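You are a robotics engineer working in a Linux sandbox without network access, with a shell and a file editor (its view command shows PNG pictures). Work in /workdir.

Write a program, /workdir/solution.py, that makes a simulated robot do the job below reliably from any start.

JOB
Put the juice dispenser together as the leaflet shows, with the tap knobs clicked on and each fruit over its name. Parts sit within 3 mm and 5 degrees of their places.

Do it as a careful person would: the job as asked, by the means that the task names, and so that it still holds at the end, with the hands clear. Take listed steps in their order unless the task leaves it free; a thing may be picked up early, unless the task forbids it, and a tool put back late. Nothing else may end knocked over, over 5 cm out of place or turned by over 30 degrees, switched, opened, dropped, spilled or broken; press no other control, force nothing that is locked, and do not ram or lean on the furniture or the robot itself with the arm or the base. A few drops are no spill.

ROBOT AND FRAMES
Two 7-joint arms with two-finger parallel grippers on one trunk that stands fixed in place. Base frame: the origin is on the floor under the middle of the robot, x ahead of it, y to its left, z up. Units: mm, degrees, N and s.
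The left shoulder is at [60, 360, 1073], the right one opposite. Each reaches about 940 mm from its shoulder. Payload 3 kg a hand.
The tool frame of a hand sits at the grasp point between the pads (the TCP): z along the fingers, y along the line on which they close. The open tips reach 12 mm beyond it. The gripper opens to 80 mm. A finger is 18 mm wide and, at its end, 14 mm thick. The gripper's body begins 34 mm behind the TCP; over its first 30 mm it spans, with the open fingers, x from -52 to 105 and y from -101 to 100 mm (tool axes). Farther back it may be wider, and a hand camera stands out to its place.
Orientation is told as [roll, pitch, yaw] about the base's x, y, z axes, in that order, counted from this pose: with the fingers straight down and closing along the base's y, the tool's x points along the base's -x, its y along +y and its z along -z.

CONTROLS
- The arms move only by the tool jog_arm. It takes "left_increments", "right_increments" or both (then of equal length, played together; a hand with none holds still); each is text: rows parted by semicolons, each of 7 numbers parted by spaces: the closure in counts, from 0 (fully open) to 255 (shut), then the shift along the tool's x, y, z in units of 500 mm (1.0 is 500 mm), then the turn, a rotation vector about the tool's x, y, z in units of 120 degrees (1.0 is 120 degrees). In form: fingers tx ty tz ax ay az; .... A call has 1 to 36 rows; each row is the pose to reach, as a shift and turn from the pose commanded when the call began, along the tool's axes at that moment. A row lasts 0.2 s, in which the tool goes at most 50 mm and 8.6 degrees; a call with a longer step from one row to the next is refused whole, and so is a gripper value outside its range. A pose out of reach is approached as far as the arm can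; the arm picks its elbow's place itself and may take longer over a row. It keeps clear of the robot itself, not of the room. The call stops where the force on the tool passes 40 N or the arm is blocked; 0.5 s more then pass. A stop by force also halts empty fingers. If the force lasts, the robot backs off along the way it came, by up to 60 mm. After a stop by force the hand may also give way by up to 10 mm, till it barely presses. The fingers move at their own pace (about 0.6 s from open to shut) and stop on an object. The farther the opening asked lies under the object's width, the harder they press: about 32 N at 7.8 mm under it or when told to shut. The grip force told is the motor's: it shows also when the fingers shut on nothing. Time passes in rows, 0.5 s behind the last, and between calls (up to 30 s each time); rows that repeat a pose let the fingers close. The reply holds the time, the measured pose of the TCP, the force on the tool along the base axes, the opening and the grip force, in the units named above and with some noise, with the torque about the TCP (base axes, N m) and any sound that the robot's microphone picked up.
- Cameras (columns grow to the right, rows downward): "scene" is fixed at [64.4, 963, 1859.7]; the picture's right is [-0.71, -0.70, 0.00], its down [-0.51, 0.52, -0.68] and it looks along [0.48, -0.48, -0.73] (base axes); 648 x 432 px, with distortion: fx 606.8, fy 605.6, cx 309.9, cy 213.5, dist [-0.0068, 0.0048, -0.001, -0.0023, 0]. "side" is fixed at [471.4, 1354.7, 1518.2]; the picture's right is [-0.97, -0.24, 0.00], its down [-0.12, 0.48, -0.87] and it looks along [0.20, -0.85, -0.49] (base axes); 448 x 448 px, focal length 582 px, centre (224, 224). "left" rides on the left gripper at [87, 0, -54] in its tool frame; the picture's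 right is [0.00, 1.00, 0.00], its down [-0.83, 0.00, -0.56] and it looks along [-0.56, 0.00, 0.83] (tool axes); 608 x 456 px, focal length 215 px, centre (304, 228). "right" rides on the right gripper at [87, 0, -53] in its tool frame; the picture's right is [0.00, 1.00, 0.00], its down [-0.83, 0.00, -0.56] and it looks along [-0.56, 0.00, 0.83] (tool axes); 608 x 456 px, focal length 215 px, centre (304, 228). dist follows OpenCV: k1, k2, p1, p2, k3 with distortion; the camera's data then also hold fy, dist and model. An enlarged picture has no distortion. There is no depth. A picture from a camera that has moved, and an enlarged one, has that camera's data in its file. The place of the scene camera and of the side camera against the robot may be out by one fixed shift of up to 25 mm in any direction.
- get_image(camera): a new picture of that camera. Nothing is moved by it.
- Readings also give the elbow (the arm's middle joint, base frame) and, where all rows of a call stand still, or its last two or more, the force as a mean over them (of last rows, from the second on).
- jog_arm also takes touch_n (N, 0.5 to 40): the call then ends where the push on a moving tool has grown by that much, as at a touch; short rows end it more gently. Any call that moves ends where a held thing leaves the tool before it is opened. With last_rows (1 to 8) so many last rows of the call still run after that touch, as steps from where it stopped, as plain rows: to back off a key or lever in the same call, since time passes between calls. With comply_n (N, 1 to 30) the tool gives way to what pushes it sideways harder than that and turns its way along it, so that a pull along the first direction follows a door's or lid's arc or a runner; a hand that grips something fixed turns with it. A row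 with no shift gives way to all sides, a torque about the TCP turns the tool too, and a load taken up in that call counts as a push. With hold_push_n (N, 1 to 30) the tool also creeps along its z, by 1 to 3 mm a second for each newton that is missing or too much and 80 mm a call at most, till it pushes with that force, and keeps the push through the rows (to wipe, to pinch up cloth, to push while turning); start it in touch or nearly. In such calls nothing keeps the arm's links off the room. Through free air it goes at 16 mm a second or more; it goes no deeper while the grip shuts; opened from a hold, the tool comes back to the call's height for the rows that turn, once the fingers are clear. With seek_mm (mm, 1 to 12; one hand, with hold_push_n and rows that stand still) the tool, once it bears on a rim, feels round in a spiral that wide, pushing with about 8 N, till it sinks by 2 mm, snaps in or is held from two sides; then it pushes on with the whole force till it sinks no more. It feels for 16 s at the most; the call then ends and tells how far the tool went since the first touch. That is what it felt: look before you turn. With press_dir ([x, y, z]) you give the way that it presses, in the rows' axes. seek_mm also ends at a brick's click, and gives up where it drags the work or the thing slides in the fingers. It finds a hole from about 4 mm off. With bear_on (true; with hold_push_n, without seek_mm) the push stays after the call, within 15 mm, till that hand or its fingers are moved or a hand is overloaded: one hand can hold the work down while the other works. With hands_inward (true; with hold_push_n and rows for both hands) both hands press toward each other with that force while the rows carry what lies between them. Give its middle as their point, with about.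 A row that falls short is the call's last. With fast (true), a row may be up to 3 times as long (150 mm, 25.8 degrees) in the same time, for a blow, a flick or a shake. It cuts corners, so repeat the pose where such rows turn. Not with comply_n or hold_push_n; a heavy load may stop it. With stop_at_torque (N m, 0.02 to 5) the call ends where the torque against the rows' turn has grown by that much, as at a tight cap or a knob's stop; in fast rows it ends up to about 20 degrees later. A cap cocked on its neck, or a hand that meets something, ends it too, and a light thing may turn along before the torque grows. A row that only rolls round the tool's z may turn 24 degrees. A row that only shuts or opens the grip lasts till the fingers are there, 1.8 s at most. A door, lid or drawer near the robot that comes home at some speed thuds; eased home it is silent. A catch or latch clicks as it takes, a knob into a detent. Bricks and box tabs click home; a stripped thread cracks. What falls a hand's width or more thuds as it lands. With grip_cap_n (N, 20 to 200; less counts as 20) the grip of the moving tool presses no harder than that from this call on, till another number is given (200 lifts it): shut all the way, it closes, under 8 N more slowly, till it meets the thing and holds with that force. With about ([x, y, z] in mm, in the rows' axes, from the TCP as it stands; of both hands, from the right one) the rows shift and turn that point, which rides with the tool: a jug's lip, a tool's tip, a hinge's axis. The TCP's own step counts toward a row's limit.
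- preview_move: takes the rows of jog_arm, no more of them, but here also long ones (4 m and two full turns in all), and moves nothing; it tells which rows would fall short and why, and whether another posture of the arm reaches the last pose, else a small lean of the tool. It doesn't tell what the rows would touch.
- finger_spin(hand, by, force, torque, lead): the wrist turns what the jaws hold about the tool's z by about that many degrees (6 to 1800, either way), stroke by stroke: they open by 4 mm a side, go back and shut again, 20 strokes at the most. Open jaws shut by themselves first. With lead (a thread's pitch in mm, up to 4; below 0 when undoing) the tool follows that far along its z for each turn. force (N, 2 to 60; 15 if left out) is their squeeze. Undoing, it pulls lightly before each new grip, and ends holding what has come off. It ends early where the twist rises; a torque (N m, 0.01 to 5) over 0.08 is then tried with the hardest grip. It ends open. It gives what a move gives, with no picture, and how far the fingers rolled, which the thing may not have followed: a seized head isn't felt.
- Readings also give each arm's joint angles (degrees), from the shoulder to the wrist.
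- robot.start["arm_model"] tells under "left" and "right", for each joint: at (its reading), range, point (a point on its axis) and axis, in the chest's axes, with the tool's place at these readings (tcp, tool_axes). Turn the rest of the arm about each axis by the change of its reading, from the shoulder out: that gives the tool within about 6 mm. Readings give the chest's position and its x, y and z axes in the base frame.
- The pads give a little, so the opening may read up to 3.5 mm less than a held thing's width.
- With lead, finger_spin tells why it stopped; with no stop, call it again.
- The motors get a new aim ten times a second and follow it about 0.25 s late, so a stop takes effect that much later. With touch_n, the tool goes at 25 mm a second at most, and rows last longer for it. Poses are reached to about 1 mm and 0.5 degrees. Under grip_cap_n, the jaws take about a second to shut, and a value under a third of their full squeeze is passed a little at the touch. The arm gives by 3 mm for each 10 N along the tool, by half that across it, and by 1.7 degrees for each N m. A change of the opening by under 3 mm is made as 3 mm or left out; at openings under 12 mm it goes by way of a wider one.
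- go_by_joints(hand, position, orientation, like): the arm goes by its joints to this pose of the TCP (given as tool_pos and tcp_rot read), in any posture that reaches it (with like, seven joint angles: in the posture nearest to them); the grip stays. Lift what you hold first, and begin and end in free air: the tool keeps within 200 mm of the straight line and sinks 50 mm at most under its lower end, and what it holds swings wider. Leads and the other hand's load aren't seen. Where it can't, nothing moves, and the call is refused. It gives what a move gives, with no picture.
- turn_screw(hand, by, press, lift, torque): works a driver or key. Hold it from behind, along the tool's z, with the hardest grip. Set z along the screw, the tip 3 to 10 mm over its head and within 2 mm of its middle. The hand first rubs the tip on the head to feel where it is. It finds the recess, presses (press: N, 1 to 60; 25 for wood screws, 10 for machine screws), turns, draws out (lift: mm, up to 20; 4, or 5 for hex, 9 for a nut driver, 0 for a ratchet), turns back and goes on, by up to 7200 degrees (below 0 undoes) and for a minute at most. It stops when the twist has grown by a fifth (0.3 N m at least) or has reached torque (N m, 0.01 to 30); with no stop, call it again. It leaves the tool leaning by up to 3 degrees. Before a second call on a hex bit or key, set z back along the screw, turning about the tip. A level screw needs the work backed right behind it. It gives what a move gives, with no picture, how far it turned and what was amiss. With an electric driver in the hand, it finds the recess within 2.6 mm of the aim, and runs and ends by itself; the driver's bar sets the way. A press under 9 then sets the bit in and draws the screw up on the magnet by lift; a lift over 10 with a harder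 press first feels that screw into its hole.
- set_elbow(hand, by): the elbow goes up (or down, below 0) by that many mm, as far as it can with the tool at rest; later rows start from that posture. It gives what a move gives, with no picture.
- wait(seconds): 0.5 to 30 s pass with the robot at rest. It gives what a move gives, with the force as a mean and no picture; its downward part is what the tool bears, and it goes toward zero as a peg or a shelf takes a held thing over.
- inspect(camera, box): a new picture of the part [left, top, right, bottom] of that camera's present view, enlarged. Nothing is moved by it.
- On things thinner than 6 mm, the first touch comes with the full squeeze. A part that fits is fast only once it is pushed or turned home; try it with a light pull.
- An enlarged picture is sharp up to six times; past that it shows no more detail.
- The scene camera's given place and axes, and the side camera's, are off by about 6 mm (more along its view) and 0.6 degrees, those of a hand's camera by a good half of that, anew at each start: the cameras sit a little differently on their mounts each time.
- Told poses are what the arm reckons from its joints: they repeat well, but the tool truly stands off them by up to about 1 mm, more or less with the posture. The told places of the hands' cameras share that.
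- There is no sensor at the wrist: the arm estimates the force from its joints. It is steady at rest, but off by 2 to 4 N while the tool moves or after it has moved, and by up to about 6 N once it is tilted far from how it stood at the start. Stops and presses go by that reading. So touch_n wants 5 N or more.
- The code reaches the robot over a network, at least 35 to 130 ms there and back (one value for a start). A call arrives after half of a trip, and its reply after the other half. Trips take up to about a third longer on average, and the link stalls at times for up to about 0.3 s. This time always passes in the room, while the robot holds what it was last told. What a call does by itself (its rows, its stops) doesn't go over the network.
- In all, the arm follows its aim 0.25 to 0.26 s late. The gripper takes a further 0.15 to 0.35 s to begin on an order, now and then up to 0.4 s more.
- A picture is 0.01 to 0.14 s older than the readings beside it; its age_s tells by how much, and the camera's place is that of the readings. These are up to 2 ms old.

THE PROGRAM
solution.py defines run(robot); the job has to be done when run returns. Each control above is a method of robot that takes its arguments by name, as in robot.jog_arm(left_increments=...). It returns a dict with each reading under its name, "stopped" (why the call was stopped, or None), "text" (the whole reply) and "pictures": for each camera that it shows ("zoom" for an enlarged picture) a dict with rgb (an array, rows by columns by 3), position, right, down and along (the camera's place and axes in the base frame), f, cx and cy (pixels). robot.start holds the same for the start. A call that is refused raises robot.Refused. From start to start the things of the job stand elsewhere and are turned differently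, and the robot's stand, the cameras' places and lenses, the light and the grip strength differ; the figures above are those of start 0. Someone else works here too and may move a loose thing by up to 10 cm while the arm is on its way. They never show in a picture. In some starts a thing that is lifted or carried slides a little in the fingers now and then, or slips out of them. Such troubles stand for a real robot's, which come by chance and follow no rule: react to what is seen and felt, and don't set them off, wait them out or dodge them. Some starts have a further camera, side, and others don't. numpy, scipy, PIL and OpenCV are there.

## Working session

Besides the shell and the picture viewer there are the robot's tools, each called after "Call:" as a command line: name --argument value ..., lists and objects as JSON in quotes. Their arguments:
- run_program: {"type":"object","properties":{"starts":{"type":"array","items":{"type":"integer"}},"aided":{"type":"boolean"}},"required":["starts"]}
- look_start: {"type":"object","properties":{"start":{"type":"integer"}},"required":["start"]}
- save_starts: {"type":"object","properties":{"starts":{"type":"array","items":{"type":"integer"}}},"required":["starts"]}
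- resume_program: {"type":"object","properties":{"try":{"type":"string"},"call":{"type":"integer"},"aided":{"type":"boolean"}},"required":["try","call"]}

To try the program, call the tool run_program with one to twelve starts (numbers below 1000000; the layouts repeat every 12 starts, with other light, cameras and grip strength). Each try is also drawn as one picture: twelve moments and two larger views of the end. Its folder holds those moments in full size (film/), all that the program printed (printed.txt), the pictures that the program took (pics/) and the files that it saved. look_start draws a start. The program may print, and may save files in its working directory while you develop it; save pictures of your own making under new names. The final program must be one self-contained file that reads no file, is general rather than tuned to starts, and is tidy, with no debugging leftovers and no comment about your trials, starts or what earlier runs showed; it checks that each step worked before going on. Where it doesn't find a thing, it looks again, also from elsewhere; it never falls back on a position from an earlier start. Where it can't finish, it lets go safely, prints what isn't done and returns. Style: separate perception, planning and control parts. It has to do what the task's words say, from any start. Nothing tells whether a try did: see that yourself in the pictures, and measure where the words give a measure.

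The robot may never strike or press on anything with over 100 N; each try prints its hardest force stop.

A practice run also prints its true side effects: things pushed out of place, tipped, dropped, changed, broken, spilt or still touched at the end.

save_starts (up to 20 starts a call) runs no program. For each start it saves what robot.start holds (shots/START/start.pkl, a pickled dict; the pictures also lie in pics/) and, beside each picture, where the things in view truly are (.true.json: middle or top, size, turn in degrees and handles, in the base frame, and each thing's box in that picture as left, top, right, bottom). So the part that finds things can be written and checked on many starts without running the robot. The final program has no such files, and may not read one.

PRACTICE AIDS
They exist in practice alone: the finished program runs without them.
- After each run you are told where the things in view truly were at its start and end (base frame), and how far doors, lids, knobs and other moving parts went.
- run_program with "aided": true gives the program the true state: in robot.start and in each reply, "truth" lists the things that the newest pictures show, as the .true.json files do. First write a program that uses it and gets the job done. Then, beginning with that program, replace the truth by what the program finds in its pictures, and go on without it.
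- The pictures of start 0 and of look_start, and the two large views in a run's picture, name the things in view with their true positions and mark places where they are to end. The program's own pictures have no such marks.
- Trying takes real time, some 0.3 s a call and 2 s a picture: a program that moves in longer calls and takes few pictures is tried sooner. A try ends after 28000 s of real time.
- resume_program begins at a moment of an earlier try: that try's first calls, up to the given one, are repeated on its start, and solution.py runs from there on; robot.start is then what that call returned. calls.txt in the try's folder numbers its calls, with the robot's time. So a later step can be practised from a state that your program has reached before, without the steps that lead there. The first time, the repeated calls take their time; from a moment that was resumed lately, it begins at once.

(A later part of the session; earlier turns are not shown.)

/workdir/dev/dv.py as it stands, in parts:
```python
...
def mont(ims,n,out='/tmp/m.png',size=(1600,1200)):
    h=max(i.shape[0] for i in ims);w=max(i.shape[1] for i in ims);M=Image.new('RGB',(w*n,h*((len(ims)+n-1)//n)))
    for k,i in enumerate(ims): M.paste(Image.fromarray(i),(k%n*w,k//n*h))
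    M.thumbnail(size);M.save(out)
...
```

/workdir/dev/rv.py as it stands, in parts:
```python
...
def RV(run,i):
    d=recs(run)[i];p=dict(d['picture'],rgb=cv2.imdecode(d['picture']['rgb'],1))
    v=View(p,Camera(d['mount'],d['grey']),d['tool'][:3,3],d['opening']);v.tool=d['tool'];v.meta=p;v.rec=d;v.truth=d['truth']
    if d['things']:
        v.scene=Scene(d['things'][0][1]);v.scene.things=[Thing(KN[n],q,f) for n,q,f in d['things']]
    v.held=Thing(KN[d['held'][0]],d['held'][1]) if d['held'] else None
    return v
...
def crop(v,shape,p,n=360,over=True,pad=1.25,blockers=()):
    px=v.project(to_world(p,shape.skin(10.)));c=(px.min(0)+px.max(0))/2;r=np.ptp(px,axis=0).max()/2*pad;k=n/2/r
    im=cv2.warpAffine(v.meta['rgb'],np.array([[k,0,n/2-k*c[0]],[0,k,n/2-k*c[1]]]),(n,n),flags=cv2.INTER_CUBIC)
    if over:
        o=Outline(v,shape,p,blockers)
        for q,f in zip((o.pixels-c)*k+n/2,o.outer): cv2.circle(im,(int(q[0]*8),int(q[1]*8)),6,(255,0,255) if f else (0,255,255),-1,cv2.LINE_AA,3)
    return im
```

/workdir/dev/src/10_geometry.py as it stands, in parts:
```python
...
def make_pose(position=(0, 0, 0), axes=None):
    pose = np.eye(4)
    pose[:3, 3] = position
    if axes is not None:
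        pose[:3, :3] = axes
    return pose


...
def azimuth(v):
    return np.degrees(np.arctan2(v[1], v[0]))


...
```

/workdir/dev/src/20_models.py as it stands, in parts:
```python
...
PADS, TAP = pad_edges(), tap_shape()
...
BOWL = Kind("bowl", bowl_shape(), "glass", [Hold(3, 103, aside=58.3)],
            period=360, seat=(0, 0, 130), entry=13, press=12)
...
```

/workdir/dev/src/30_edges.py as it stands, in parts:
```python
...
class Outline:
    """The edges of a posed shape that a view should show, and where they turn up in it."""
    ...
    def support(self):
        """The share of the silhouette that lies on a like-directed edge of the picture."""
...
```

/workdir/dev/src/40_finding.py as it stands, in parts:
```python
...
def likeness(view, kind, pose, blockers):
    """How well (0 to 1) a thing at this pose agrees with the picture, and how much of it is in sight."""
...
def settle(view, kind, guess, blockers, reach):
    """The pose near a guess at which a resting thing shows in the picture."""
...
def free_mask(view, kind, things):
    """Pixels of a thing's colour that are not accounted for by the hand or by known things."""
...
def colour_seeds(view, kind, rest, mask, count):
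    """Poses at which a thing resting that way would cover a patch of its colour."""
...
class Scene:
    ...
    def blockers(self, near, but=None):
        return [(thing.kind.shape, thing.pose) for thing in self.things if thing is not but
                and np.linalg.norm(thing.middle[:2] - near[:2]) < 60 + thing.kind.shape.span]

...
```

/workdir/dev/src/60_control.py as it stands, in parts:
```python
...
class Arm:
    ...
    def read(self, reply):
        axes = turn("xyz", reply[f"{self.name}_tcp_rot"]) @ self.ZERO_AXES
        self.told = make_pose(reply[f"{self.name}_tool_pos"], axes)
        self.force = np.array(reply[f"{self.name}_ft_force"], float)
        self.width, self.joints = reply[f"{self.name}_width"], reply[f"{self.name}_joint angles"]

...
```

```bash
cd /workdir && cat dev/src/50_planning.py dev/src/60_control.py
```

```text
# ======================================================================================
# Planning. A stance is the tool's x, y, z, heading, lean and roll: the camera lies toward the
# heading, and the fingers lean that way. The heading is not wrapped, as the wrist has stops.
# ======================================================================================

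FLIP = np.diag([1.0, -1.0, -1.0])
LEANS = (-20, -10, 0, 12, 22, 30, 38, 44, 50)
HEADING_STEP = 15
PLAY_COSTS = ((7.0, 0.0), (4.0, 1.0))
SURVEY_SPOTS = [[(55, 340), (-110, 340)], [(-110, 500), (55, 480), (-130, 220), (80, 220), (-130, 60)]]
UPPER_ARM, FOREARM, FOREARM_KINK = 326.6, 392.8, 12.1
EASY_STRETCH, FULL_STRETCH = 660.0, 708.0


def shoulder(side):
    return np.array([60.0, 360.0 * side, 1073.0])


def tool_pose(stance):
    return make_pose(stance[:3], turn("ZYX", [stance[3], -stance[4], stance[5]]) @ FLIP)


def stance_of(pose, side):
    heading, pitch, roll = Rotation.from_matrix(pose[:3, :3] @ FLIP).as_euler("ZYX", degrees=True)
    midway = azimuth(pose[:3, 3] - shoulder(side)) + 135 * side
    return np.r_[pose[:3, 3], midway + wrap(heading - midway), -pitch, roll]


def raised(stance, height):
    return stance + [0, 0, height, 0, 0, 0]


def wrist_of(pose, side):
    """Where the wrist joint is, and the way from the last link's axis to it."""
    along = pose[:3, 2]
    link = pose[:3, 3] - 207 * along
    way = unit(np.cross(along, np.cross(shoulder(side) - link, along)))
    return link + 88 * way, way


def stretch(stance, side):
    return np.linalg.norm(wrist_of(tool_pose(stance), side)[0] - shoulder(side))


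def strain(stance, side):
    """How awkward a stance is for an arm; infinite if it is out of reach."""
    pose = tool_pose(stance)
    wrist, way = wrist_of(pose, side)
    outward = wrist - shoulder(side)
    length = np.linalg.norm(outward)
    if length > FULL_STRETCH or abs(stance[4]) > 65 or abs(stance[5]) > 25:
        return np.inf
    heading = side * (stance[3] - azimuth(stance[:3] - shoulder(side)))
    twist = abs(heading - 135 + wrap(side * azimuth(way @ pose[:3, :3]) - heading + 180))
    droop = np.degrees(np.arccos((length ** 2 + FOREARM ** 2 - UPPER_ARM ** 2) / (2 * length * FOREARM)))
    bend = angle_between(pose[:3, 2], outward) - droop - FOREARM_KINK
    swing = 90 - angle_between(np.cross(pose[:3, 2], outward), UP)
    if twist > 153 or bend < -24:
        return np.inf
    excesses = [(length - EASY_STRETCH) / 25, (twist - 138) / 12, (5 - bend) / 15, abs(swing) / (16 + max(bend, 0) / 2)]
    return (np.maximum(excesses, 0) ** 2).sum()


def drawn_in(stance, side, limit):
    """The stance moved toward the shoulder until the arm is stretched no farther than the limit."""
    stance = np.array(stance, float)
    while stretch(stance, side) > limit:
        stance[:2] += 5 * unit(shoulder(side)[:2] - stance[:2])
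    return stance


def lookout(eye, heading, lean, side):
    """The stance that puts the hand's camera at the eye point, or as near to it as is easy."""
    stance = np.r_[0, 0, 0, heading, lean, 0]
    return drawn_in(np.r_[eye - to_world(tool_pose(stance), NOMINAL_MOUNT[:3, 3]), stance[3:]], side, 690)


def rest_stance(stance, side):
    return np.array([480, 450 * side, 1120, side * np.clip(side * stance[3], 20, 200), 10, 0])


@lru_cache(maxsize=None)
def hand_points(opening):
    return np.vstack([solid.skin(4 if solid.high[2] > -30 else 7 if solid.high[2] > -65 else 14)
                      for solid in hand_shape(opening).solids])


class Relief:
    """The heights of all that stands on the table: what a hand must clear on its way up and down."""

    CELL, CELLS = 1.5, 1100
    ROOM_COSTS = ((18, 0.0), (10, 0.4), (6, 1.2), (3, 3.0), (1, 7.0))
    TRAVEL_ROOM, WRIST_RADIUS = 24, 66

    def __init__(self, scene, without=None):
        self.corner = scene.base[:2, 3] - self.CELL * self.CELLS / 2
        self.heights = np.full((self.CELLS, self.CELLS), scene.table, np.float32)
        for thing in scene.things:
            if thing is not without:
                points = to_world(thing.pose, thing.kind.shape.skin(1.4))
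                np.maximum.at(self.heights, self.cells(points), points[:, 2])
        self.widened = {}

    def cells(self, points):
        return tuple(np.clip((points[:, :2] - self.corner) / self.CELL + 0.5, 0, self.CELLS - 1).astype(int).T)

    def depth(self, points, room):
        """How far the points must rise to clear everything within room mm beside them."""
        if room not in self.widened:
            disc = cv2.getStructuringElement(cv2.MORPH_ELLIPSE, (2 * round(room / self.CELL) + 1,) * 2)
            self.widened[room] = cv2.dilate(self.heights, disc)
        return (self.widened[room][self.cells(points)] - points[:, 2]).max()

    def wrist_depth(self, pose, side):
        return self.depth(wrist_of(pose, side)[0][None], self.WRIST_RADIUS) + self.WRIST_RADIUS

    def crowding(self, pose, opening):
        """The cost of a tight passage straight down to this tool pose; infinite if there is none."""
        local = hand_points(opening)
        points, body = to_world(pose, local), local[:, 2:] < -20
        for room, cost in self.ROOM_COSTS:
            if self.depth(points - UP * body * min(room - 1, 5), room) < 0.3:
                return cost
        return np.inf

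    def route(self, start, end, side, load=None):
        """Stances that take a hand, with its load, up, across and down again."""
        points = np.vstack([hand_points(FULL_OPENING), hand_points(20)])
        if load:
            points = np.vstack([points, to_world(load.grip, load.kind.shape.skin(6))])
        count = int(max(np.linalg.norm(end[:2] - start[:2]) / 30, np.linalg.norm(end[3:] - start[3:]) / 7.5)) + 2
        limit = max(685, stretch(start, side), stretch(end, side))
        stances = np.array([drawn_in(stance, side, limit) for stance in np.linspace(start, end, count)])
        poses = [tool_pose(stance) for stance in stances]
        rise = [max(self.depth(to_world(pose, points), self.TRAVEL_ROOM) + 18, 0) for pose in poses]
        levels = np.pad(stances[:, 2] + rise, 1, mode="edge")
        levels = np.max([levels[:-2], levels[1:-1], levels[2:]], axis=0)
        stances[:, 2] = np.minimum(np.maximum.accumulate(levels), np.maximum.accumulate(levels[::-1])[::-1])
        return [*stances, end]


def grasps(kind, pose, hold):
    """Tool poses at which the jaws, closing level, can take a thing that rests at this pose."""
    if not is_upright(pose):
        headings = azimuth(pose[:3, 2]) + np.array([0, 180])
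    else:
        headings = azimuth(pose[:3, 0]) + np.arange(0, 360, kind.period % 360 or HEADING_STEP)
    offsets = set(itertools.product((hold.along, -hold.along), (hold.aside, -hold.aside), [0]))
    for heading, lean, offset in itertools.product(headings, LEANS, offsets):
        axes = tool_pose([0, 0, 0, heading, lean, 0])[:3, :3]
        above_tips = PAD_HALF_WIDTH * (abs(axes[2, 0]) + abs(axes[2, 2]))
        pads = to_world(pose, [0, 0, hold.tip + above_tips]) + turn("z", heading) @ offset
        yield make_pose(pads - PAD_MIDDLE * axes[:, 2], axes)


def placings(kind, grip, seat):
    """Tool poses that bring a part, held at the pose grip in the tool frame, to its seat."""
    start = 0 if kind.period else -azimuth((seat @ inverse(grip))[:3, 1])
    for yaw in start + np.arange(0, 360, kind.period or HEADING_STEP):
        yield seat @ make_pose(axes=turn("z", yaw)) @ inverse(grip)


def corner_first(tool, kind, seat):
    """Tool poses that lead a box into a loose, sharp-edged socket: by a corner, then a side, then all of it.

    The tool pose given is the one at the seat. Sideways strokes push the socket into line on the way.
    """
    corner = seat @ make_pose(kind.shape.low + kind.entry * UP)
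    steps = [(2.5, 2.5, 4, 7, -4.5), (2.5, 2.5, -3, 7, -4.5), (-1.5, 2.5, -3, 7, -4.5), (-1.5, 2.5, -3, 7, 0),
             (2.5, 2.5, -3, 7, 0), (1.5, -2, -3, 7, 0), (1.5, -1.7, -4, 0, 0), (0, 0, -5, 0, 0)]
    return [nudged(shifted(tool, kind.entry * UP), np.r_[step[:3], np.radians(step[3:]), 0], corner) for step in steps]


@dataclass(order=True)
class Access:
    """A stance at a part, how far the jaws may open there, and how awkward it is."""

    cost: float
    stance: np.ndarray = field(compare=False)
    opening: float = field(compare=False)


@dataclass
class Move:
    cost: float
    side: int
    hold: Hold
    pick: Access
    place: Access


class Planner:
    """Chooses how to take one thing and how to put it down."""

    def __init__(self, scene, kind, without=None):
        self.kind, self.relief = kind, Relief(scene, without)
        self.rated = {}

    def access(self, pose, side, hold):
        """Rate a tool pose together with the way down to it."""
        key = side, hold.width, *np.round(pose[:3, 3]), *np.round(pose[:3, :2] * 50).ravel()
        if key not in self.rated:
            stance = stance_of(pose, side)
            cost = max(strain(stance, side), strain(raised(stance, 110), side))
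            cost += max(self.relief.wrist_depth(pose, side), 0) / 3
            options = [Access(cost + extra + self.relief.crowding(pose, hold.opening(play)), stance, hold.opening(play))
                       for play, extra in PLAY_COSTS if cost < np.inf]
            self.rated[key] = min(options, default=Access(np.inf, stance, 0))
        return self.rated[key]

    def best_placing(self, grip, hold, seat, side, heading):
        options = [self.access(pose, side, hold) for pose in placings(self.kind, grip, seat)]
        return min(replace(option, cost=option.cost + ((option.stance[3] - heading) / 110) ** 2) for option in options)

    def best_grasp(self, pose, side):
        hold = self.kind.holds[0]
        return min(self.access(tool, side, hold) for tool in grasps(self.kind, pose, hold))

    def moves(self, pose, seat):
        """The ways to take the thing from this pose to the seat, best first."""
        moves = []
        palm = hand_points(0)[hand_points(0)[:, 2] <= -34]
        for hold, side in itertools.product(self.kind.holds, (1, -1)):
            for tool in grasps(self.kind, pose, hold):
                pick, grip = self.access(tool, side, hold), inverse(tool) @ pose
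                if pick.cost < np.inf and self.kind.shape.distance(to_local(grip, palm)).min() > 3:
                    place = self.best_placing(grip, hold, seat, side, pick.stance[3])
                    crossing = max(-side * pick.stance[1], -side * place.stance[1], 0) / 80
                    cost = hold.cost + pick.cost + place.cost + crossing + ((pick.stance[4] - 22) / 40) ** 2
                    moves.append(Move(cost, side, hold, pick, place))
        return sorted((move for move in moves if move.cost < np.inf), key=lambda move: move.cost)
# ======================================================================================
# Control
# ======================================================================================


class Trouble(Exception):
    """A step did not work; the job takes stock and tries it again."""


class Dropped(Trouble):
    """The part is no longer between the fingers."""


class Arm:
    """One arm with its gripper and camera. The correction takes its told poses into the scene's frame."""

    ZERO_AXES = np.diag([-1.0, 1.0, -1.0])
    STIFFNESS = 1.7
    ROWS_PER_CALL = 22

    def __init__(self, robot, name, side):
        self.robot, self.name, self.side = robot, name, side
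        self.camera, self.correction = Camera(), np.eye(4)
        self.opening, self.load = FULL_OPENING, None
        self.read(robot.start)
        self.aim = self.pose

    def read(self, reply):
        axes = turn("xyz", reply[f"{self.name}_tcp_rot"]) @ self.ZERO_AXES
        self.told = make_pose(reply[f"{self.name}_tool_pos"], axes)
        self.force = np.array(reply[f"{self.name}_ft_force"], float)
        self.width, self.joints = reply[f"{self.name}_width"], reply[f"{self.name}_joint angles"]

    @property
    def pose(self):
        return self.correction @ self.told

    @property
    def stance(self):
        return stance_of(self.pose, self.side)

    def rows(self, poses, origin):
        steps = [difference(pose, origin, origin) for pose in poses]
        for before, step in zip(steps, steps[1:]):
            if np.linalg.norm(step[3:] - before[3:]) > np.pi:
                step[3:] -= 2 * np.pi * unit(step[3:])
        closure = 255 * (1 - self.opening / FULL_OPENING)
        rows = [np.r_[closure, step[:3] / 500, np.degrees(step[3:]) / 120] for step in steps]
        return {f"{self.name}_increments": ";".join(" ".join(f"{x:.6f}" for x in row) for row in rows)}

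    def jog(self, poses, **options):
        """Play one row for each pose; give the reply."""
        reply = self.robot.jog_arm(**self.rows(poses, self.aim), **options)
        self.read(reply)
        self.aim = self.pose if reply["stopped"] else poses[-1]
        if "left the tool" in (reply["stopped"] or ""):
            raise Dropped("it slipped out of the fingers")
        return reply

    def can_follow(self, *legs):
        """Whether the arm keeps within its reach along these lists of stances."""
        stances = [stance for leg in legs for stance in leg[::-(len(leg) // 16 + 1)][::-1]]
        return "fall short" not in self.robot.preview_move(**self.rows(map(tool_pose, stances), self.pose))["text"]

    def untwist(self):
        """If the elbow has swung out or the wrist has flipped, go back to the plain posture, in free air."""
        if max(abs(self.joints[2]), abs(self.joints[4])) > 50:
            log("  untwist", np.round(self.joints))  # DEV
            angles = Rotation.from_matrix(self.told[:3, :3] @ self.ZERO_AXES).as_euler("xyz", degrees=True)
            self.read(self.robot.go_by_joints(hand=self.name, position=self.told[:3, 3].tolist(),
                                              orientation=angles.tolist(),
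                                              like=[0, -15, 0, 120, 0, 55, float(self.side * self.stance[3] - 180)]))
            self.aim = self.pose

    def follow(self, stances, pace=40):
        """Move through free air by way of the stances, at up to pace mm a row."""
        path = [self.stance]
        path[0][3] = stances[0][3] + wrap(path[0][3] - stances[0][3])
        for stance in stances:
            change = np.abs(stance - path[-1])
            count = int(max(np.linalg.norm(change[:3]) / pace, (np.hypot(*change[3:5]) + change[5]) / 7.8)) + 1
            path.extend(np.linspace(path[-1], stance, count + 1)[1:])
        self.aim = self.pose
        for first in range(1, len(path), self.ROWS_PER_CALL):
            stopped = self.jog([tool_pose(stance) for stance in path[first:first + self.ROWS_PER_CALL]])["stopped"]
            if stopped:
                raise Trouble(f"the {self.name} arm was stopped: {stopped}")
            if np.linalg.norm(difference(self.pose, self.aim, self.aim) / [8, 8, 8, 0.1, 0.1, 0.1]) > 1:
                self.aim = self.pose
                raise Trouble(f"the {self.name} arm does not reach there")

    def go(self, stance, pace=25):
        """Move straight to a stance and take out what the arm falls short of it."""
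        for _ in range(3):
            miss = difference(self.pose, tool_pose(stance), self.pose)
            if np.linalg.norm(miss[:3]) < 0.45 and np.linalg.norm(miss[3:]) < np.radians(0.3):
                return
            self.follow([stance, stance], pace)
        if np.linalg.norm(self.stance[:3] - stance[:3]) > 2.5:
            raise Trouble(f"the {self.name} arm does not reach there")

    def shift(self, offset, pace, **options):
        """Move the aim by an offset, keeping whatever push the tool already has."""
        count = int(np.linalg.norm(offset) / pace) + 1
        shares = [*np.arange(1, count + 1) / count, 1, 1]
        return self.jog([shifted(self.aim, share * np.asarray(offset)) for share in shares], **options)

    def feel_along(self, poses):
        """Move slowly through the poses, resting at each; False if the tool meets something."""
        rows = []
        for start, end in zip([self.aim, *poses], poses):
            rows += [nudged(start, share * difference(end, start, start), start) for share in (0.35, 0.7, 1, 1)]
        return not self.jog(rows, touch_n=9)["stopped"]

    def lower(self, level, pace=5):
        """Go down to a level, or until the tool touches something; give the height that is left."""
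        self.shift((level - self.aim[2, 3]) * UP, pace, touch_n=7)
        return self.pose[2, 3] - level

    def press(self, level, force, at_rest):
        """Push down, yielding sideways, until the level or the force is reached; True if something snapped."""
        for _ in range(30):
            push = self.force - at_rest
            log("    push", np.round(self.pose[:3, 3], 1), np.round(push), self.width)  # DEV
            if push[2] >= force - 1 or self.pose[2, 3] < level:
                break
            aside = 0.15 * (push[:2] - np.clip(push[:2], -3, 3))
            down = np.clip(min((force - push[2]) / self.STIFFNESS, self.pose[2, 3] - level + 1), 1, 5)
            reply = self.shift([*aside, -down], 2.6)
            if "snap" in reply["text"] or "click" in reply["text"]:
                return True
            if reply["stopped"]:
                break
        return False

    def relax(self):
        """Take the push off the tool where it stands."""
        self.shift(self.pose[:3, 3] - self.aim[:3, 3], 8)

    def set_jaws(self, opening):
        self.opening = opening
        self.jog([self.aim] * 3)

    def look(self, points=None):
        """A view from the hand's camera: all of it, or enlarged around the points."""
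        if points is None:
            picture = self.robot.get_image(camera=self.name)["pictures"][self.name]
        else:
            box = zoom_box(to_local(self.pose @ self.camera.mount, points))
            picture = self.robot.inspect(camera=self.name, box=box)["pictures"]["zoom"]
        view = View(picture, self.camera, self.told[:3, 3], self.width)
        view.tool = self.correction @ view.tool
        note_view(view)  # DEV
        return view
```

```bash
cd /workdir && cat dev/src/70_job.py dev/src/90_dev.py && cat build.py lg.sh dev/ed.py dev/t1.py dev/rv.py dev/p1.py
```

```text
# ======================================================================================
# The job
# ======================================================================================


class Job:
    ATTEMPTS = 6
    HIGH_HOVER, LOW_HOVER, SEAT_HOVER = 160.0, 17.0, 22.0
    SEATED = 1.8

    def __init__(self, robot):
        self.robot = robot
        self.arms = {1: Arm(robot, "left", 1), -1: Arm(robot, "right", -1)}
        self.scene = None
        self.steps = []

    def run(self):
        mango_side = self.get_bearings()
        self.steps = [(kind, station) for kind in LEAFLET for station in (1, -1)]
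        self.steps += [(MANGO, mango_side), (LIME, -mango_side)]
        self.survey()
        while self.steps:
            self.do_step(*self.steps[0])
            self.steps.pop(0)
        for arm in self.arms.values():
            self.park(arm)

    # Getting about

    def travel(self, arm, stance):
        """Bring a hand, with what it holds, over everything to a stance."""
        if self.scene is None:
            return arm.follow([arm.stance, stance])
        arm.follow(Relief(self.scene).route(arm.stance, stance, arm.side, arm.load), 32 if arm.load else 45)

    def park(self, arm):
        stance = rest_stance(arm.stance, arm.side)
        if np.linalg.norm(arm.stance[:3] - stance[:3]) > 20:
            self.travel(arm, stance)
            log("  parked", arm.side, np.round(arm.joints))  # DEV
            arm.untwist()

    def use(self, side):
        """The arm of that side, with the other one out of its way."""
        self.park(self.arms[-side])
        return self.arms[side]

    # Looking round

    def get_bearings(self):
        """Find the base and calibrate both hands on it; give the side of the mango label."""
        guess, mango_side = self.look_for_base()
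        bases = {side: self.calibrate(self.use(side), guess) for side in self.arms}
        self.scene = Scene(nudged(bases[1], difference(bases[-1], bases[1], bases[1]) / 2, bases[1]))
        for side, arm in self.arms.items():
            arm.correction = self.scene.base @ inverse(bases[side])
            log("base", side, bases[side][:3, 3], round(azimuth(bases[side][:3, 0]), 2), arm.camera.grey)  # DEV
        return mango_side

    def look_for_base(self):
        for side, y in ((1, 170), (-1, -120), (1, 420), (-1, -380)):
            arm = self.use(side)
            self.travel(arm, lookout([450, y, 1080], 180 * side, -10, side))
            found = find_base(arm.look())
            if found:
                return found
        raise Trouble("the dispenser's base is nowhere to be seen")

    def calibrate(self, arm, guess):
        side = arm.side
        outward = azimuth(to_world(guess, [0, 50 * side, 0]) - shoulder(side))
        lookouts = [([-325, 70 * side, 310], 180 * side, -10), ([-165, 210 * side, 370], outward + 100 * side, 5),
                    ([-55, 50 * side, 390], outward, 25)]
        for _ in lookouts:
            base_views, pad_views = [], []
            for eye, heading, lean in lookouts:
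                stance = lookout(to_world(guess, eye), heading, lean, side)
                arm.follow([arm.stance, stance, stance])
                base_views.append(arm.look(to_world(guess, BASE.shape.skin(40))))
                pad_views = pad_views or [arm.look(to_world(arm.pose, [[0, y, 0]])) for y in (46, -46)]
            base = calibrate(arm.camera, base_views, pad_views, guess)
            if base is not None:
                return base
            log("calibration failed")  # DEV
            lookouts = lookouts[1:] + lookouts[:1]
        raise Trouble(f"the {arm.name} camera does not show the base clearly")

    def survey(self, near=None):
        """Look down on the table, place by place, until every part is accounted for."""
        spots = [to_world(self.scene.base, [x, side * y, 0]) for ring in SURVEY_SPOTS for side in (-1, 1)
                 for x, y in ring]
        if near is not None:
            spots = [np.r_[near[:2], self.scene.table]] + sorted(spots, key=lambda spot: np.linalg.norm(spot - near))
        for spot in spots:
            if not self.scene.missing():
                break
            arm = self.use(1 if spot[1] > 0 else -1)
            stance = lookout(spot + 350 * UP, azimuth(spot - shoulder(arm.side)), 34, arm.side)
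            self.travel(arm, stance)
            self.scene.refresh(arm.look(spot + lattice([-150, 150], [-210, 210], [0])))
            log("survey", np.round(spot), "missing", [kind.name for kind in self.scene.missing()])  # DEV

    # One step of the leaflet

    def do_step(self, kind, station):
        seat = self.scene.seat(kind, station)
        halt = shifted(seat, kind.halt * UP)
        for _ in range(self.ATTEMPTS):
            log("=====", kind.name, station)  # DEV
            try:
                arm = self.fetch(*self.choose(kind, station, halt))
                self.insert(arm, halt)
                if kind.halt:
                    self.push_on(arm, kind, seat, kind.halt)
                return self.verify(arm, kind, seat)
            except (Trouble, self.robot.Refused) as trouble:
                print(f"{kind.name}: {trouble}")
                log("TROUBLE", trouble)  # DEV
                self.recover(trouble)
        raise Trouble(f"the {kind.name} would not go into its place")

    def choose(self, kind, station, seat):
        """The loose part to take and the move for it."""
        loose = [thing for thing in self.scene.of(kind) if not thing.fixed]
        for thing in sorted(loose, key=lambda thing: -station * thing.pose[1, 3]):
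            planner = Planner(self.scene, kind, without=thing)
            for move in planner.moves(thing.pose, seat)[:15]:
                arm, pick, place = self.use(move.side), move.pick.stance, move.place.stance
                load = Load(kind, move.hold, inverse(tool_pose(pick)) @ thing.pose, thing.pose)
                log("move", move.side, np.round(pick[:5]), np.round(place[3]), round(move.cost, 1), kind.holds.index(move.hold), move.pick.opening)  # DEV
                if arm.can_follow(planner.relief.route(arm.stance, self.high_over(pick), arm.side), [pick],
                                  planner.relief.route(pick, place, arm.side, load)):
                    return thing, move
        raise Trouble("no hand can take it to its place" if loose else "it is nowhere to be seen")

    def high_over(self, stance):
        return raised(stance, max(self.scene.table + self.HIGH_HOVER - stance[2], 70))

    def fetch(self, thing, move):
        """Take up a loose part, looking again from high and from low above it; give the arm that holds it."""
        arm, kind, planned, pick = self.arms[move.side], thing.kind, thing.pose, move.pick.stance
        arm.opening = move.pick.opening
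        self.travel(arm, self.high_over(pick))
        if self.scene.refresh(arm.look(thing.middle + lattice([-130, 130], [-130, 130], [0])), search=False):
            raise Trouble("things have been moved")
        clear = to_world(thing.pose, kind.shape.skin(6))[:, 2].max() + 20 - pick[2]
        arm.go(raised(pick, clear + self.LOW_HOVER))
        if not self.scene.track(arm.look(to_world(thing.pose, kind.shape.corners(12))), thing, 6):
            self.scene.forget(thing)
            raise Trouble("it is no longer where it was")
        pick = stance_of(thing.pose @ inverse(planned) @ tool_pose(pick), arm.side)
        log("  track", brief(thing.pose, planned), truth_error(kind, thing.pose))  # DEV
        arm.go(raised(pick, clear))
        if arm.lower(pick[2]) > 2.5:
            raise Trouble("the fingers met something on the way down")
        self.grip(arm, thing, move.hold, lightly=kind.soft)
        self.scene.forget(thing)
        arm.follow([raised(arm.stance, 42 if kind.stand else 20)], 11)
        return arm

    @staticmethod
    def grip(arm, thing, hold, lightly=False):
        arm.set_jaws(hold.width - 6 if lightly else 0)
        log("  grip", arm.width, np.round(arm.joints))  # DEV
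        if not lightly and not max(hold.width - 3.5, hold.width / 3) < arm.width < hold.width + 2.5:
            raise Trouble("the fingers did not close on it")
        arm.load = Load(thing.kind, hold, centred(inverse(arm.pose) @ thing.pose, hold), thing.pose)

    @staticmethod
    def check_grip(arm):
        """Measure how the part sits in the fingers."""
        load = arm.load
        grip = find_in_hand(arm.look(to_world(arm.pose @ load.grip, load.kind.shape.corners(8))), load.kind, load.grip)
        if grip is None:
            raise Dropped("it does not show between the fingers")
        log("  in hand", brief(grip, load.grip), truth_error(load.kind, arm.pose @ grip))  # DEV
        load.grip = grip

    def placing(self, arm, pose):
        load = arm.load
        place = Planner(self.scene, load.kind).best_placing(load.grip, load.hold, pose, arm.side, arm.stance[3])
        if place.cost == np.inf:
            raise Trouble("it sits too badly in the fingers")
        return place

    def insert(self, arm, seat):
        """Bring the held part over its seat, line it up by sight, push it in and let go."""
        kind = arm.load.kind
        self.travel(arm, raised(self.placing(arm, seat).stance, kind.entry - kind.halt + self.SEAT_HOVER))
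        for nudge in ((0, 0), (0, 0), (1.3, 0), (-1.3, 0), (0, 1.3), (0, -1.3)):
            self.check_grip(arm)
            view = arm.look(seat[:3, 3] + lattice([-100, 100], [-100, 100], [0]))
            drift = shifted(self.scene.drift(view, kind, seat, (kind.shape, arm.pose @ arm.load.grip)), [*nudge, 0])
            log("  drift", brief(drift @ seat, seat))  # DEV
            place = self.placing(arm, seat)
            goal = stance_of(drift @ tool_pose(place.stance), arm.side)
            arm.go(raised(goal, kind.entry - kind.halt + 4), 12)
            log("  above", np.round(arm.joints), truth_error(kind, shifted(seat, (kind.entry - kind.halt + 4) * UP)))  # DEV
            if self.push_in(arm, drift @ seat, goal):
                return self.let_go(arm, place.opening)
            arm.follow([raised(arm.stance, 8), raised(goal, kind.entry - kind.halt + self.SEAT_HOVER)], 8)
        raise Trouble("it does not go in")

    def push_in(self, arm, seat, goal):
        kind, level, at_rest = arm.load.kind, goal[2], arm.force
        if kind is GRID and not arm.feel_along(corner_first(tool_pose(goal), kind, seat)):
            return False
        if not kind.soft:
            arm.lower(level, 3)
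            return self.push_home(arm, level, at_rest)
        arm.lower(level + kind.entry - kind.halt - 5, 3)
        arm.set_jaws(0)
        arm.press(level, kind.press, at_rest)
        arm.relax()
        return arm.pose[2, 3] - level < self.SEATED

    def push_home(self, arm, level, at_rest):
        """Press the held part onto its seat; True if it is felt, or for a knob heard, to be there."""
        kind = arm.load.kind
        for force in (kind.press, min(1.5 * kind.press, 36))[:1 + kind.tight]:
            snapped = arm.press(level - 5, force, at_rest)
            home = snapped if kind is KNOB else -4 < arm.pose[2, 3] - level < self.SEATED
            log("  gap", round(arm.pose[2, 3] - level, 1), snapped)  # DEV
            if home:
                break
        arm.relax()
        return home

    def push_on(self, arm, kind, seat, gap):
        """Take a new grip on a part that stands a gap above its seat, and push it home."""
        access = Planner(self.scene, kind).best_grasp(seat, arm.side)
        log("  regrip", np.round(access.stance), round(access.cost, 1), access.opening)  # DEV
        if access.cost == np.inf:
            raise Trouble("there is no room to push it home")
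        arm.opening = access.opening
        self.travel(arm, raised(access.stance, gap + 30))
        arm.go(raised(access.stance, gap + 16))
        if arm.lower(access.stance[2] + gap) > 2.5:
            raise Trouble("the fingers met something on the way down")
        at_rest = arm.force
        self.grip(arm, Thing(kind, shifted(seat, gap * UP)), kind.holds[0])
        if not self.push_home(arm, access.stance[2], at_rest):
            raise Trouble("it does not go home")
        self.let_go(arm, access.opening)

    @staticmethod
    def let_go(arm, opening):
        arm.set_jaws(opening)
        arm.load = None
        arm.follow([raised(arm.stance, 15), raised(arm.stance, 55)], 16)

    def verify(self, arm, kind, seat):
        """See that the part sits in its place."""
        view = arm.look(to_world(seat, kind.shape.corners(15)))
        blockers = self.scene.blockers(seat[:3, 3])
        seen = fit([view], kind.shape, seat, [2, 2, 1, 2, 2, 2 if kind.period else 0], 2, blockers)
        log("  left", brief(seen, seat), np.round(likeness(view, kind, seen, blockers), 2), truth_error(kind, seat))  # DEV
        if Outline(view, kind.shape, seen, blockers).support() < 0.3:
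            raise Trouble("it does not show in its place")
        self.scene.things.append(Thing(kind, seat, fixed=True))

    def recover(self, trouble):
        """Free the hand, rise, and find out where things are now."""
        arm = max(self.arms.values(), key=lambda a: np.linalg.norm(a.stance[:3] - rest_stance(a.stance, a.side)[:3]))
        if arm.load:
            log("HELD", arm.width, np.round(arm.stance), truth_error(arm.load.kind, arm.pose @ arm.load.grip))  # DEV
        if arm.load and not isinstance(trouble, Dropped):
            stance = self.placing(arm, arm.load.origin).stance
            self.travel(arm, raised(stance, 45))
            arm.go(raised(stance, 40))
            arm.lower(stance[2] - 1)
        self.let_go(arm, min(max(arm.width + 12, arm.opening), FULL_OPENING))
        self.survey(near=arm.stance[:3])
        if self.scene.missing():  # DEV
            raise Trouble("DEV: missing")  # DEV


def run(robot):
    robot = Recorder(robot)  # DEV
    job = Job(robot)
    robot.job = job  # DEV
    try:
        job.run()
    except (Trouble, robot.Refused) as trouble:
        print(f"Stopped: {trouble}.")
        print("Not done:", ", ".join(kind.name for kind, _ in job.steps) or "everything")
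import pickle, time
np.set_printoptions(precision=2, suppress=True, linewidth=190)
REC = None


def log(*a):
    if REC:
        print(f"{REC.t:6.0f}", *a, file=REC.file)


def brief(pose, ref):
    d = difference(pose, ref, make_pose(ref[:3, 3]))
    return "d" + str(np.round(d[:3], 1)) + " r" + str(np.round(np.degrees(d[3:]), 1))


def truth_error(kind, pose, fresh=None):
    """truth minus pose"""
    key = {"lime": "topper", "mango": "topper"}.get(kind.name, kind.name.split()[-1])
    pts = to_world(pose, kind.shape.skin(3.))
    mid = to_world(pose, kind.shape.middle)
    c = [t for t in (REC.truth or []) if t["name"].endswith(key)]
    if not c:
        return ""
    t = min(c, key=lambda t: np.linalg.norm(np.array(t["centre"]) - mid))
    if np.linalg.norm(np.array(t["centre"])[:2] - mid[:2]) > 120 and key in ("topper", "piston"):
        return ""
    return f"| truth {np.round(np.r_[t['centre'][:2] - mid[:2], t['foot_top_z'][0] - pts[:, 2].min()], 1)} tilt {t['tilt']} yaw {t['yaw']}"


def note_view(view):
    if not REC:
        return
    j = REC.job
    d = dict(tool=view.tool, mount=view.camera.mount, grey=view.camera.grey, opening=view.opening, picture=REC.picture,
             things=[(t.kind.name, t.pose, t.fixed) for t in j.scene.things] if j.scene else [],
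             held=next(((a.load.kind.name, a.load.grip) for a in j.arms.values() if a.load), None), truth=REC.truth)
    pickle.dump(d, REC.views)
    REC.views.flush()
    log("  #", REC.count)
    REC.count += 1


class Recorder:
    def __init__(self, robot):
        global REC
        REC = self
        self.robot, self.start, self.Refused = robot, robot.start, robot.Refused
        self.file = open("log.txt", "w", buffering=1)
        self.views = open("views.pkl", "wb")
        self.t, self.count, self.truth = 0, 0, None

    def __getattr__(self, name):
        def call(**kw):
            r = getattr(self.robot, name)(**kw)
            self.t = r.get("time", self.t)
            self.truth = r.get("truth") or self.truth
            for k, p in (r.get("pictures") or {}).items():
                self.picture = dict(p, rgb=cv2.imencode(".png", p["rgb"])[1])
            if name == "jog_arm":
                extra = [l for l in r["text"].split("\n") if not l.startswith(("left_", "right_", "chest", "time", "stops so", "left joints", "right joints"))]
                if extra or r["stopped"]:
                    log("    !", str(r["stopped"])[:100], str(extra)[:200])
            if name == "preview_move" and "fall short" in r["text"]:
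                log("    preview:", r["text"][:260].replace("\n", " "))
            return r
        return call
import glob,sys
final=len(sys.argv)>1 and sys.argv[1]=='final'
parts=[open(f).read().strip('\n') for f in sorted(glob.glob('/workdir/dev/src/*.py')) if not(final and '90_' in f)]
s='\n\n\n'.join(parts)+'\n'
if final: s=''.join(l for l in s.splitlines(True) if '# DEV' not in l)
for f in sys.argv[1:]:
    if f.endswith('.py'): s+='\n\n'+open(f).read()
open('/workdir/solution.py','w').write(s);compile(s,'solution.py','exec');print(s.count('\n'),'lines')
#!/bin/bash
# lg.sh RUN FROM TO [extra grep -v]
awk -v a=${2:-0} -v b=${3:-99999} '$1>=a&&$1<=b' runs/$1/log.txt | grep -v -E "${4:-likeness|  # |base drift}" | awk '/ push /{p=$0;next}{if(p)print p;p="";print}' | tr -s ' ' | sed -e 's/-0\. /0 /g; s/-0\.\]/0]/g; s/\. / /g; s/\.\]/]/g; s/\[ /[/g; s/ \]/]/g; s/stopped in row .* changed by as much.*/touch/' | cut -c1-190
import glob
def F(k): return glob.glob(f'/workdir/dev/src/{k}*.py')[0]
def sub(k,a,b):
    s=open(F(k)).read();assert s.count(a)==1,(k,a,s.count(a));open(F(k),'w').write(s.replace(a,b))
def between(k,a,b,new):
    s=open(F(k)).read();assert s.count(a)==1,(k,a,s.count(a));i=s.index(a);j=s.index(b,i+1) if b else len(s);open(F(k),'w').write(s[:i]+new+s[j:])
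exec(open('/workdir/dev/rv.py').read())
def log(*a): print(*a)
for run in sys.argv[1:]:
  sc=None
  for i in range(11,15):
    v=RV(run,i);sc=sc or v.scene
    for k in sc.missing():
        t=sc.search(v,k)
        if t and k in(BOWL,GRID,PAN): print(i,k.name,t.pose[:3,3],round(azimuth(t.pose[:3,0]),1),round(t.merit,2))
  print(run,[k.name for k in sc.missing()])
  for i,d in enumerate(recs(run)[:70]):
    if i<15 or d['held']: continue
    v=RV(run,i)
    for t in v.scene.of(GRID):
        b=v.scene.blockers(t.middle,t)
        if t.fixed or v.scale(t.middle)<1 or Outline(v,GRID.shape,t.pose,b).shown<.7: continue
        p=settle(v,GRID,t.pose,b,5);tr=min((np.array(x['centre'][:2])-p[:2,3] for x in v.truth if x['name']=='drip grid'),key=np.linalg.norm)
        print(f'({i} {np.linalg.norm(tr):.1f} {likeness(v,GRID,p,b)[0]:.2f})',end=' ')
  print()
exec(open('/workdir/dev/dv.py').read())
KN={k.name:k for k in SEARCH_ORDER+[BASE]}
import functools
@functools.lru_cache(maxsize=3)
def recs(run):
    out=[]
    with open(f'/workdir/runs/{run}/views.pkl','rb') as f:
        try:
            while 1: out.append(pickle.load(f))
        except Exception: pass
    return out
def RV(run,i):
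    d=recs(run)[i];p=dict(d['picture'],rgb=cv2.imdecode(d['picture']['rgb'],1))
    v=View(p,Camera(d['mount'],d['grey']),d['tool'][:3,3],d['opening']);v.tool=d['tool'];v.meta=p;v.rec=d;v.truth=d['truth']
    if d['things']:
        v.scene=Scene(d['things'][0][1]);v.scene.things=[Thing(KN[n],q,f) for n,q,f in d['things']]
    v.held=Thing(KN[d['held'][0]],d['held'][1]) if d['held'] else None
    return v
def over(v):
    it=[(t.kind.shape,t.pose) for t in getattr(v,'scene',Scene(np.eye(4))).things]
    if v.held: it.append((v.held.kind.shape,v.tool@v.held.pose))
    im=v.meta['rgb'].copy()
    for sh,pose in it:
        o=Outline(v,sh,pose,[b for b in it if b[1] is not pose])
        for p,f in zip(o.pixels,o.outer): cv2.circle(im,(int(p[0]*8),int(p[1]*8)),6,(255,0,255) if f else (0,255,255),-1,cv2.LINE_AA,3)
    return im
if sys.argv[0].endswith('rv.py'):
    ims=[];raw='raw' in sys.argv
    for a in sys.argv[1:]:
        if a=='raw': continue
        if '_' in a: run=a;continue
        v=RV(run,int(a));im=v.meta['rgb'].copy() if raw else over(v);cv2.putText(im,a,(4,20),0,.7,(255,255,255),2);ims.append(im)
    mont(ims,min(len(ims),2 if len(ims) in(2,4) else 3 if len(ims)<10 else 4),size=(1500,1150))
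def crop(v,shape,p,n=360,over=True,pad=1.25,blockers=()):
    px=v.project(to_world(p,shape.skin(10.)));c=(px.min(0)+px.max(0))/2;r=np.ptp(px,axis=0).max()/2*pad;k=n/2/r
    im=cv2.warpAffine(v.meta['rgb'],np.array([[k,0,n/2-k*c[0]],[0,k,n/2-k*c[1]]]),(n,n),flags=cv2.INTER_CUBIC)
    if over:
        o=Outline(v,shape,p,blockers)
        for q,f in zip((o.pixels-c)*k+n/2,o.outer): cv2.circle(im,(int(q[0]*8),int(q[1]*8)),6,(255,0,255) if f else (0,255,255),-1,cv2.LINE_AA,3)
    return im
exec(open('/workdir/dev/c4.py').read())
for s in map(int,sys.argv[1:]):
    sc=Scene(make_pose([775,Y0[s],740]));T=truths(s);print('start',s,len(T))
    sc.things+=[Thing(K[n],p,n=='block') for n,p in T]+[Thing(KNOB,make_pose([703,Y0[s]+k*207,740])) for k in(1,-1)]
    for kind,st in [(k,st) for k in LEAFLET for st in(1,-1)]+[(MANGO,1),(LIME,-1)]:
        t=time.time();L=[t for t in sc.of(kind) if not t.fixed];seat=sc.seat(kind,st)
        if L:
            th=max(L,key=lambda t:st*t.pose[1,3]);P=Planner(sc,kind,th);M=P.moves(th.pose,shifted(seat,kind.halt*UP));sc.things.remove(th)
            if M and M[0].cost<3.5: pass
            elif M: m=M[0];print(kind.name.ljust(9),st,'n',len(M),'arm',m.side,m.pick.stance[3:5].round(),m.place.stance[3].round(),kind.holds.index(m.hold),'cost %.1f'%m.cost,[(P.relief.crowding(tool_pose(x.stance),x.opening),x.opening,round(stretch(x.stance,m.side))) for x in(m.pick,m.place)],'%.1fs'%(time.time()-t))
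            else: print(kind.name,st,'NONE')
        if kind.halt: a=P.best_grasp(seat,M[0].side);print('   regrip',M[0].side,a.stance[3:5].round(),round(a.cost,1))
        sc.things.append(Thing(kind,seat,True))
```

View /workdir/start0/pics/000_scene.png

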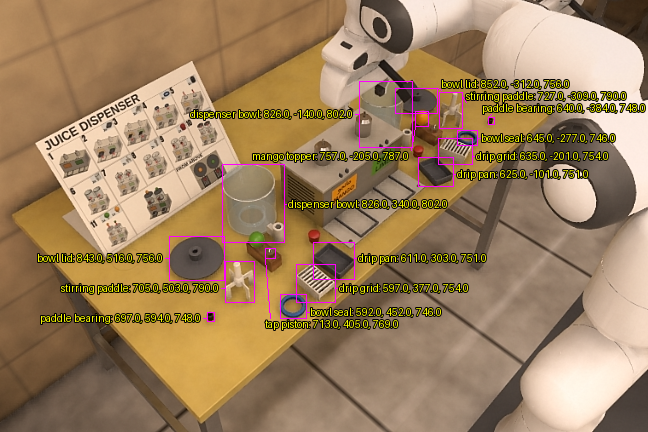

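```bash
cd /workdir && cat dev/dv.py && python3 dev/rv.py 012_start0 11 12 13 14 raw
```

```text
import sys,pickle,glob,json,time,os
os.environ['OMP_NUM_THREADS']='1'
from PIL import Image
for f in sorted(glob.glob('/workdir/dev/src/*.py')): exec(compile(open(f).read(),f,'exec'))
np.set_printoptions(precision=2,suppress=True,linewidth=190)
def ld(n):
    d=pickle.load(open(n+'.pkl','rb'));d['rgb']=np.array(Image.open(n+'.png').convert('RGB'));return d
def LV(n,cam):
    p=ld(n);v=View(p,cam,p['tcp'],p['width']);v.truth=p.get('truth');v.meta=p;return v
def draw(v,items,k=1,blockers=()):
    im=cv2.resize(np.clip(v.rgb,0,255).astype(np.uint8),None,fx=k,fy=k,interpolation=cv2.INTER_CUBIC)
    for sh,pose in items:
        o=Outline(v,sh,pose,blockers)
        for p,f in zip(o.pixels,o.outer): cv2.circle(im,(int(round(((p[0]+.5)*k-.5)*8)),int(round(((p[1]+.5)*k-.5)*8))),7,(255,0,255) if f else (0,255,255),-1,cv2.LINE_AA,3)
    return im
def mont(ims,n,out='/tmp/m.png',size=(1600,1200)):
    h=max(i.shape[0] for i in ims);w=max(i.shape[1] for i in ims);M=Image.new('RGB',(w*n,h*((len(ims)+n-1)//n)))
    for k,i in enumerate(ims): M.paste(Image.fromarray(i),(k%n*w,k//n*h))
    M.thumbnail(size);M.save(out)
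Y0={s:0 if s in(1,2,4,10) else 200 if s==7 else 100 for s in range(12)}
def six(p,ref=np.eye(4),frame=None):
    d=difference(p,ref,ref if frame is None else frame);d[3:]=np.degrees(d[3:]);return d
```

View /tmp/m.png

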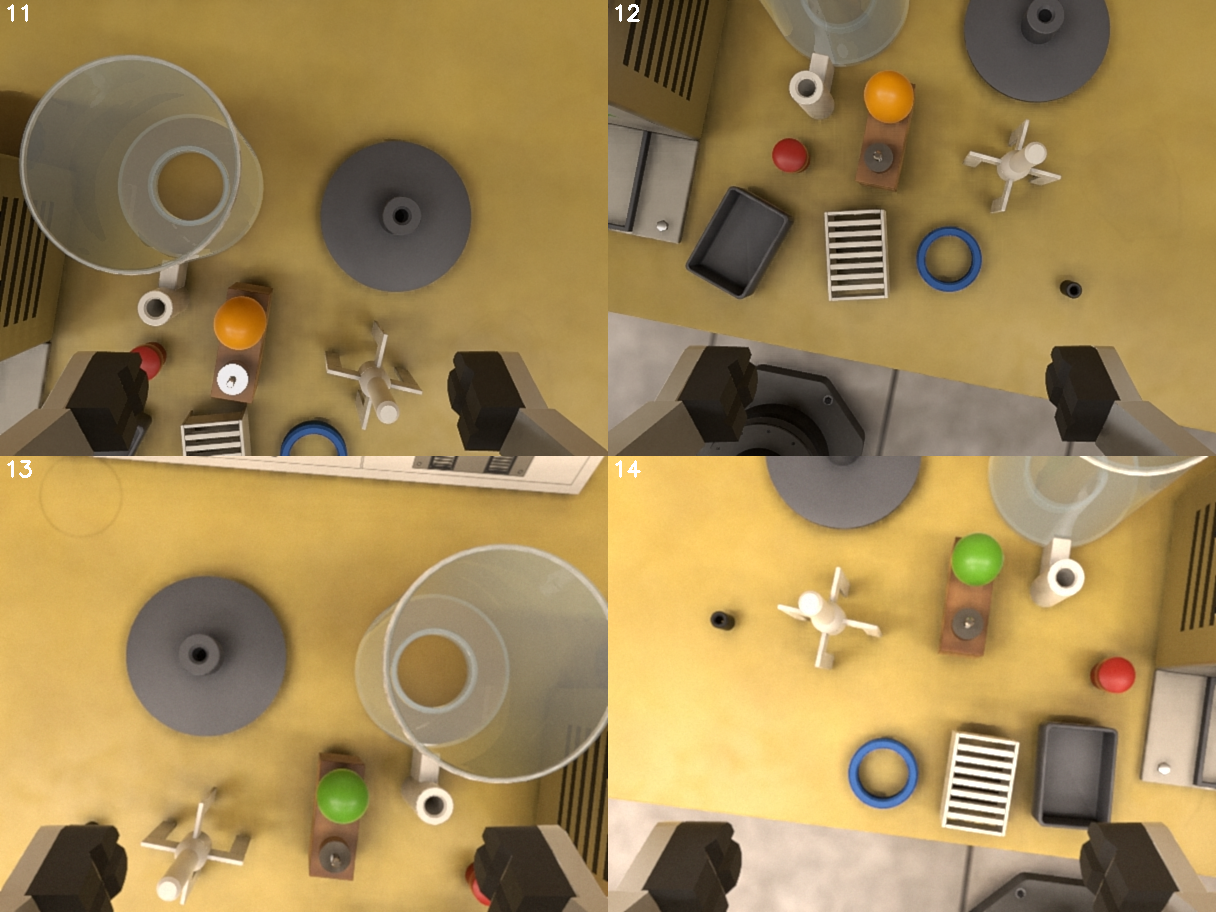

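```bash
cd /workdir && cat > dev/t3.py <<'EOF'
exec(open('/workdir/dev/rv.py').read())
def log(*a): print(*a)
ims=[]
for run in sys.argv[1:]:
  for i in (11,13):
    v=RV(run,i);sc=RV(run,11).scene
    mask=free_mask(v,BOWL,sc.things)
    best=None
    for seed in colour_seeds(v,BOWL,make_pose([0,0,sc.table]),mask,4):
        b=sc.blockers(seed[:3,3]);p=settle(v,BOWL,seed,b,4+BOWL.shape.span/12)
        o=[Outline(v,s,p,b) for s in (BOWL.shape,TAP)]
        print(run,i,p[:3,3],round(azimuth(p[:3,0])),[(round(x.support(),2),round(x.shown,2)) for x in o],np.round(likeness(v,BOWL,p,b),2))
        if best is None or o[0].support()>best[0]: best=o[0].support(),p
    ims+=[crop(v,BOWL.shape,best[1]),crop(v,TAP,best[1],pad=1.8)]
mont(ims,4)
EOF
python3 dev/t3.py 012_start0 012_start2 012_start7
```

```text
012_start0 11 [ 849.32 -141.34  739.6 ] 0 [(np.float64(0.88), np.float64(1.0)), (np.float64(0.62), np.float64(1.0))] [0.62 1.  ]
012_start0 11 [745.97 -89.01 739.6 ] 130 [(np.float64(0.17), np.float64(0.6)), (np.float64(0.41), np.float64(1.0))] [0.17 0.6 ]
012_start0 11 [ 841.22 -270.13  739.6 ] -43 [(np.float64(0.13), np.float64(1.0)), (np.float64(0.34), np.float64(1.0))] [0.01 1.  ]
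012_start0 11 [ 895.99 -395.78  739.6 ] -62 [(np.float64(0.12), np.float64(0.8)), (np.float64(0.53), np.float64(1.0))] [0.03 0.8 ]
012_start0 13 [849.78 339.33 739.6 ] 0 [(np.float64(0.85), np.float64(0.93)), (np.float64(0.61), np.float64(1.0))] [0.61 0.93]
012_start0 13 [814.84 554.62 739.6 ] 5 [(np.float64(0.07), np.float64(0.85)), (np.float64(0.29), np.float64(0.86))] [0.02 0.85]
012_start0 13 [821.76 447.8  739.6 ] 81 [(np.float64(0.12), np.float64(1.0)), (np.float64(0.52), np.float64(1.0))] [0.12 1.  ]
012_start0 13 [761.59 483.11 739.6 ] -35 [(np.float64(0.11), np.float64(0.85)), (np.float64(0.32), np.float64(0.83))] [0.05 0.83]
012_start2 11 [ 849.35 -240.76  739.86] 0 [(np.float64(0.81), np.float64(0.91)), (np.float64(0.57), np.float64(1.0))] [0.57 0.91]
012_start2 11 [ 863.59 -272.61  739.86] 2 [(np.float64(0.14), np.float64(1.0)), (np.float64(0.31), np.float64(1.0))] [0.06 1.  ]
012_start2 11 [ 928.66 -425.72  739.86] -24 [(np.float64(0.11), np.float64(0.81)), (np.float64(0.31), np.float64(1.0))] [0.11 0.81]
012_start2 11 [ 792.61 -400.17  739.86] -45 [(np.float64(0.14), np.float64(0.95)), (np.float64(0.36), np.float64(1.0))] [0.02 0.95]
012_start2 13 [849.46 239.94 739.86] 0 [(np.float64(0.84), np.float64(0.91)), (np.float64(0.65), np.float64(1.0))] [0.65 0.91]
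012_start2 13 [860.48 357.2  739.86] 104 [(np.float64(0.1), np.float64(1.0)), (np.float64(0.4), np.float64(1.0))] [0.1 1. ]
012_start2 13 [823.67 512.28 739.86] 104 [(np.float64(0.1), np.float64(0.71)), (np.float64(0.34), np.float64(1.0))] [0.06 0.71]
012_start2 13 [941.48 415.03 739.86] -3 [(np.float64(0.1), np.float64(0.78)), (np.float64(0.29), np.float64(1.0))] [0.05 0.78]
012_start7 11 [849.72 -39.98 739.82] 0 [(np.float64(0.9), np.float64(1.0)), (np.float64(0.57), np.float64(1.0))] [0.57 1.  ]
012_start7 11 [744.43  13.39 739.82] 131 [(np.float64(0.22), np.float64(0.62)), (np.float64(0.51), np.float64(1.0))] [0.22 0.62]
012_start7 11 [ 715.74 -308.26  739.82] -96 [(np.float64(0.11), np.float64(0.44)), (np.float64(0.28), np.float64(1.0))] [0.03 0.44]
012_start7 11 [ 910.24 -141.73  739.82] 33 [(np.float64(0.1), np.float64(0.98)), (np.float64(0.3), np.float64(1.0))] [0.01 0.98]
012_start7 13 [850.28 439.15 739.82] 0 [(np.float64(0.87), np.float64(1.0)), (np.float64(0.72), np.float64(1.0))] [0.72 1.  ]
012_start7 13 [904.61 650.91 739.82] -152 [(np.float64(0.09), np.float64(0.78)), (np.float64(0.33), np.float64(0.43))] [0.02 0.43]
012_start7 13 [677.87 613.73 739.82] 123 [(np.float64(0.12), np.float64(0.62)), (np.float64(0.33), np.float64(1.0))] [0.02 0.62]
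012_start7 13 [906.13 516.49 739.82] -86 [(np.float64(0.1), np.float64(1.0)), (np.float64(0.4), np.float64(1.0))] [0.1 1. ]
```

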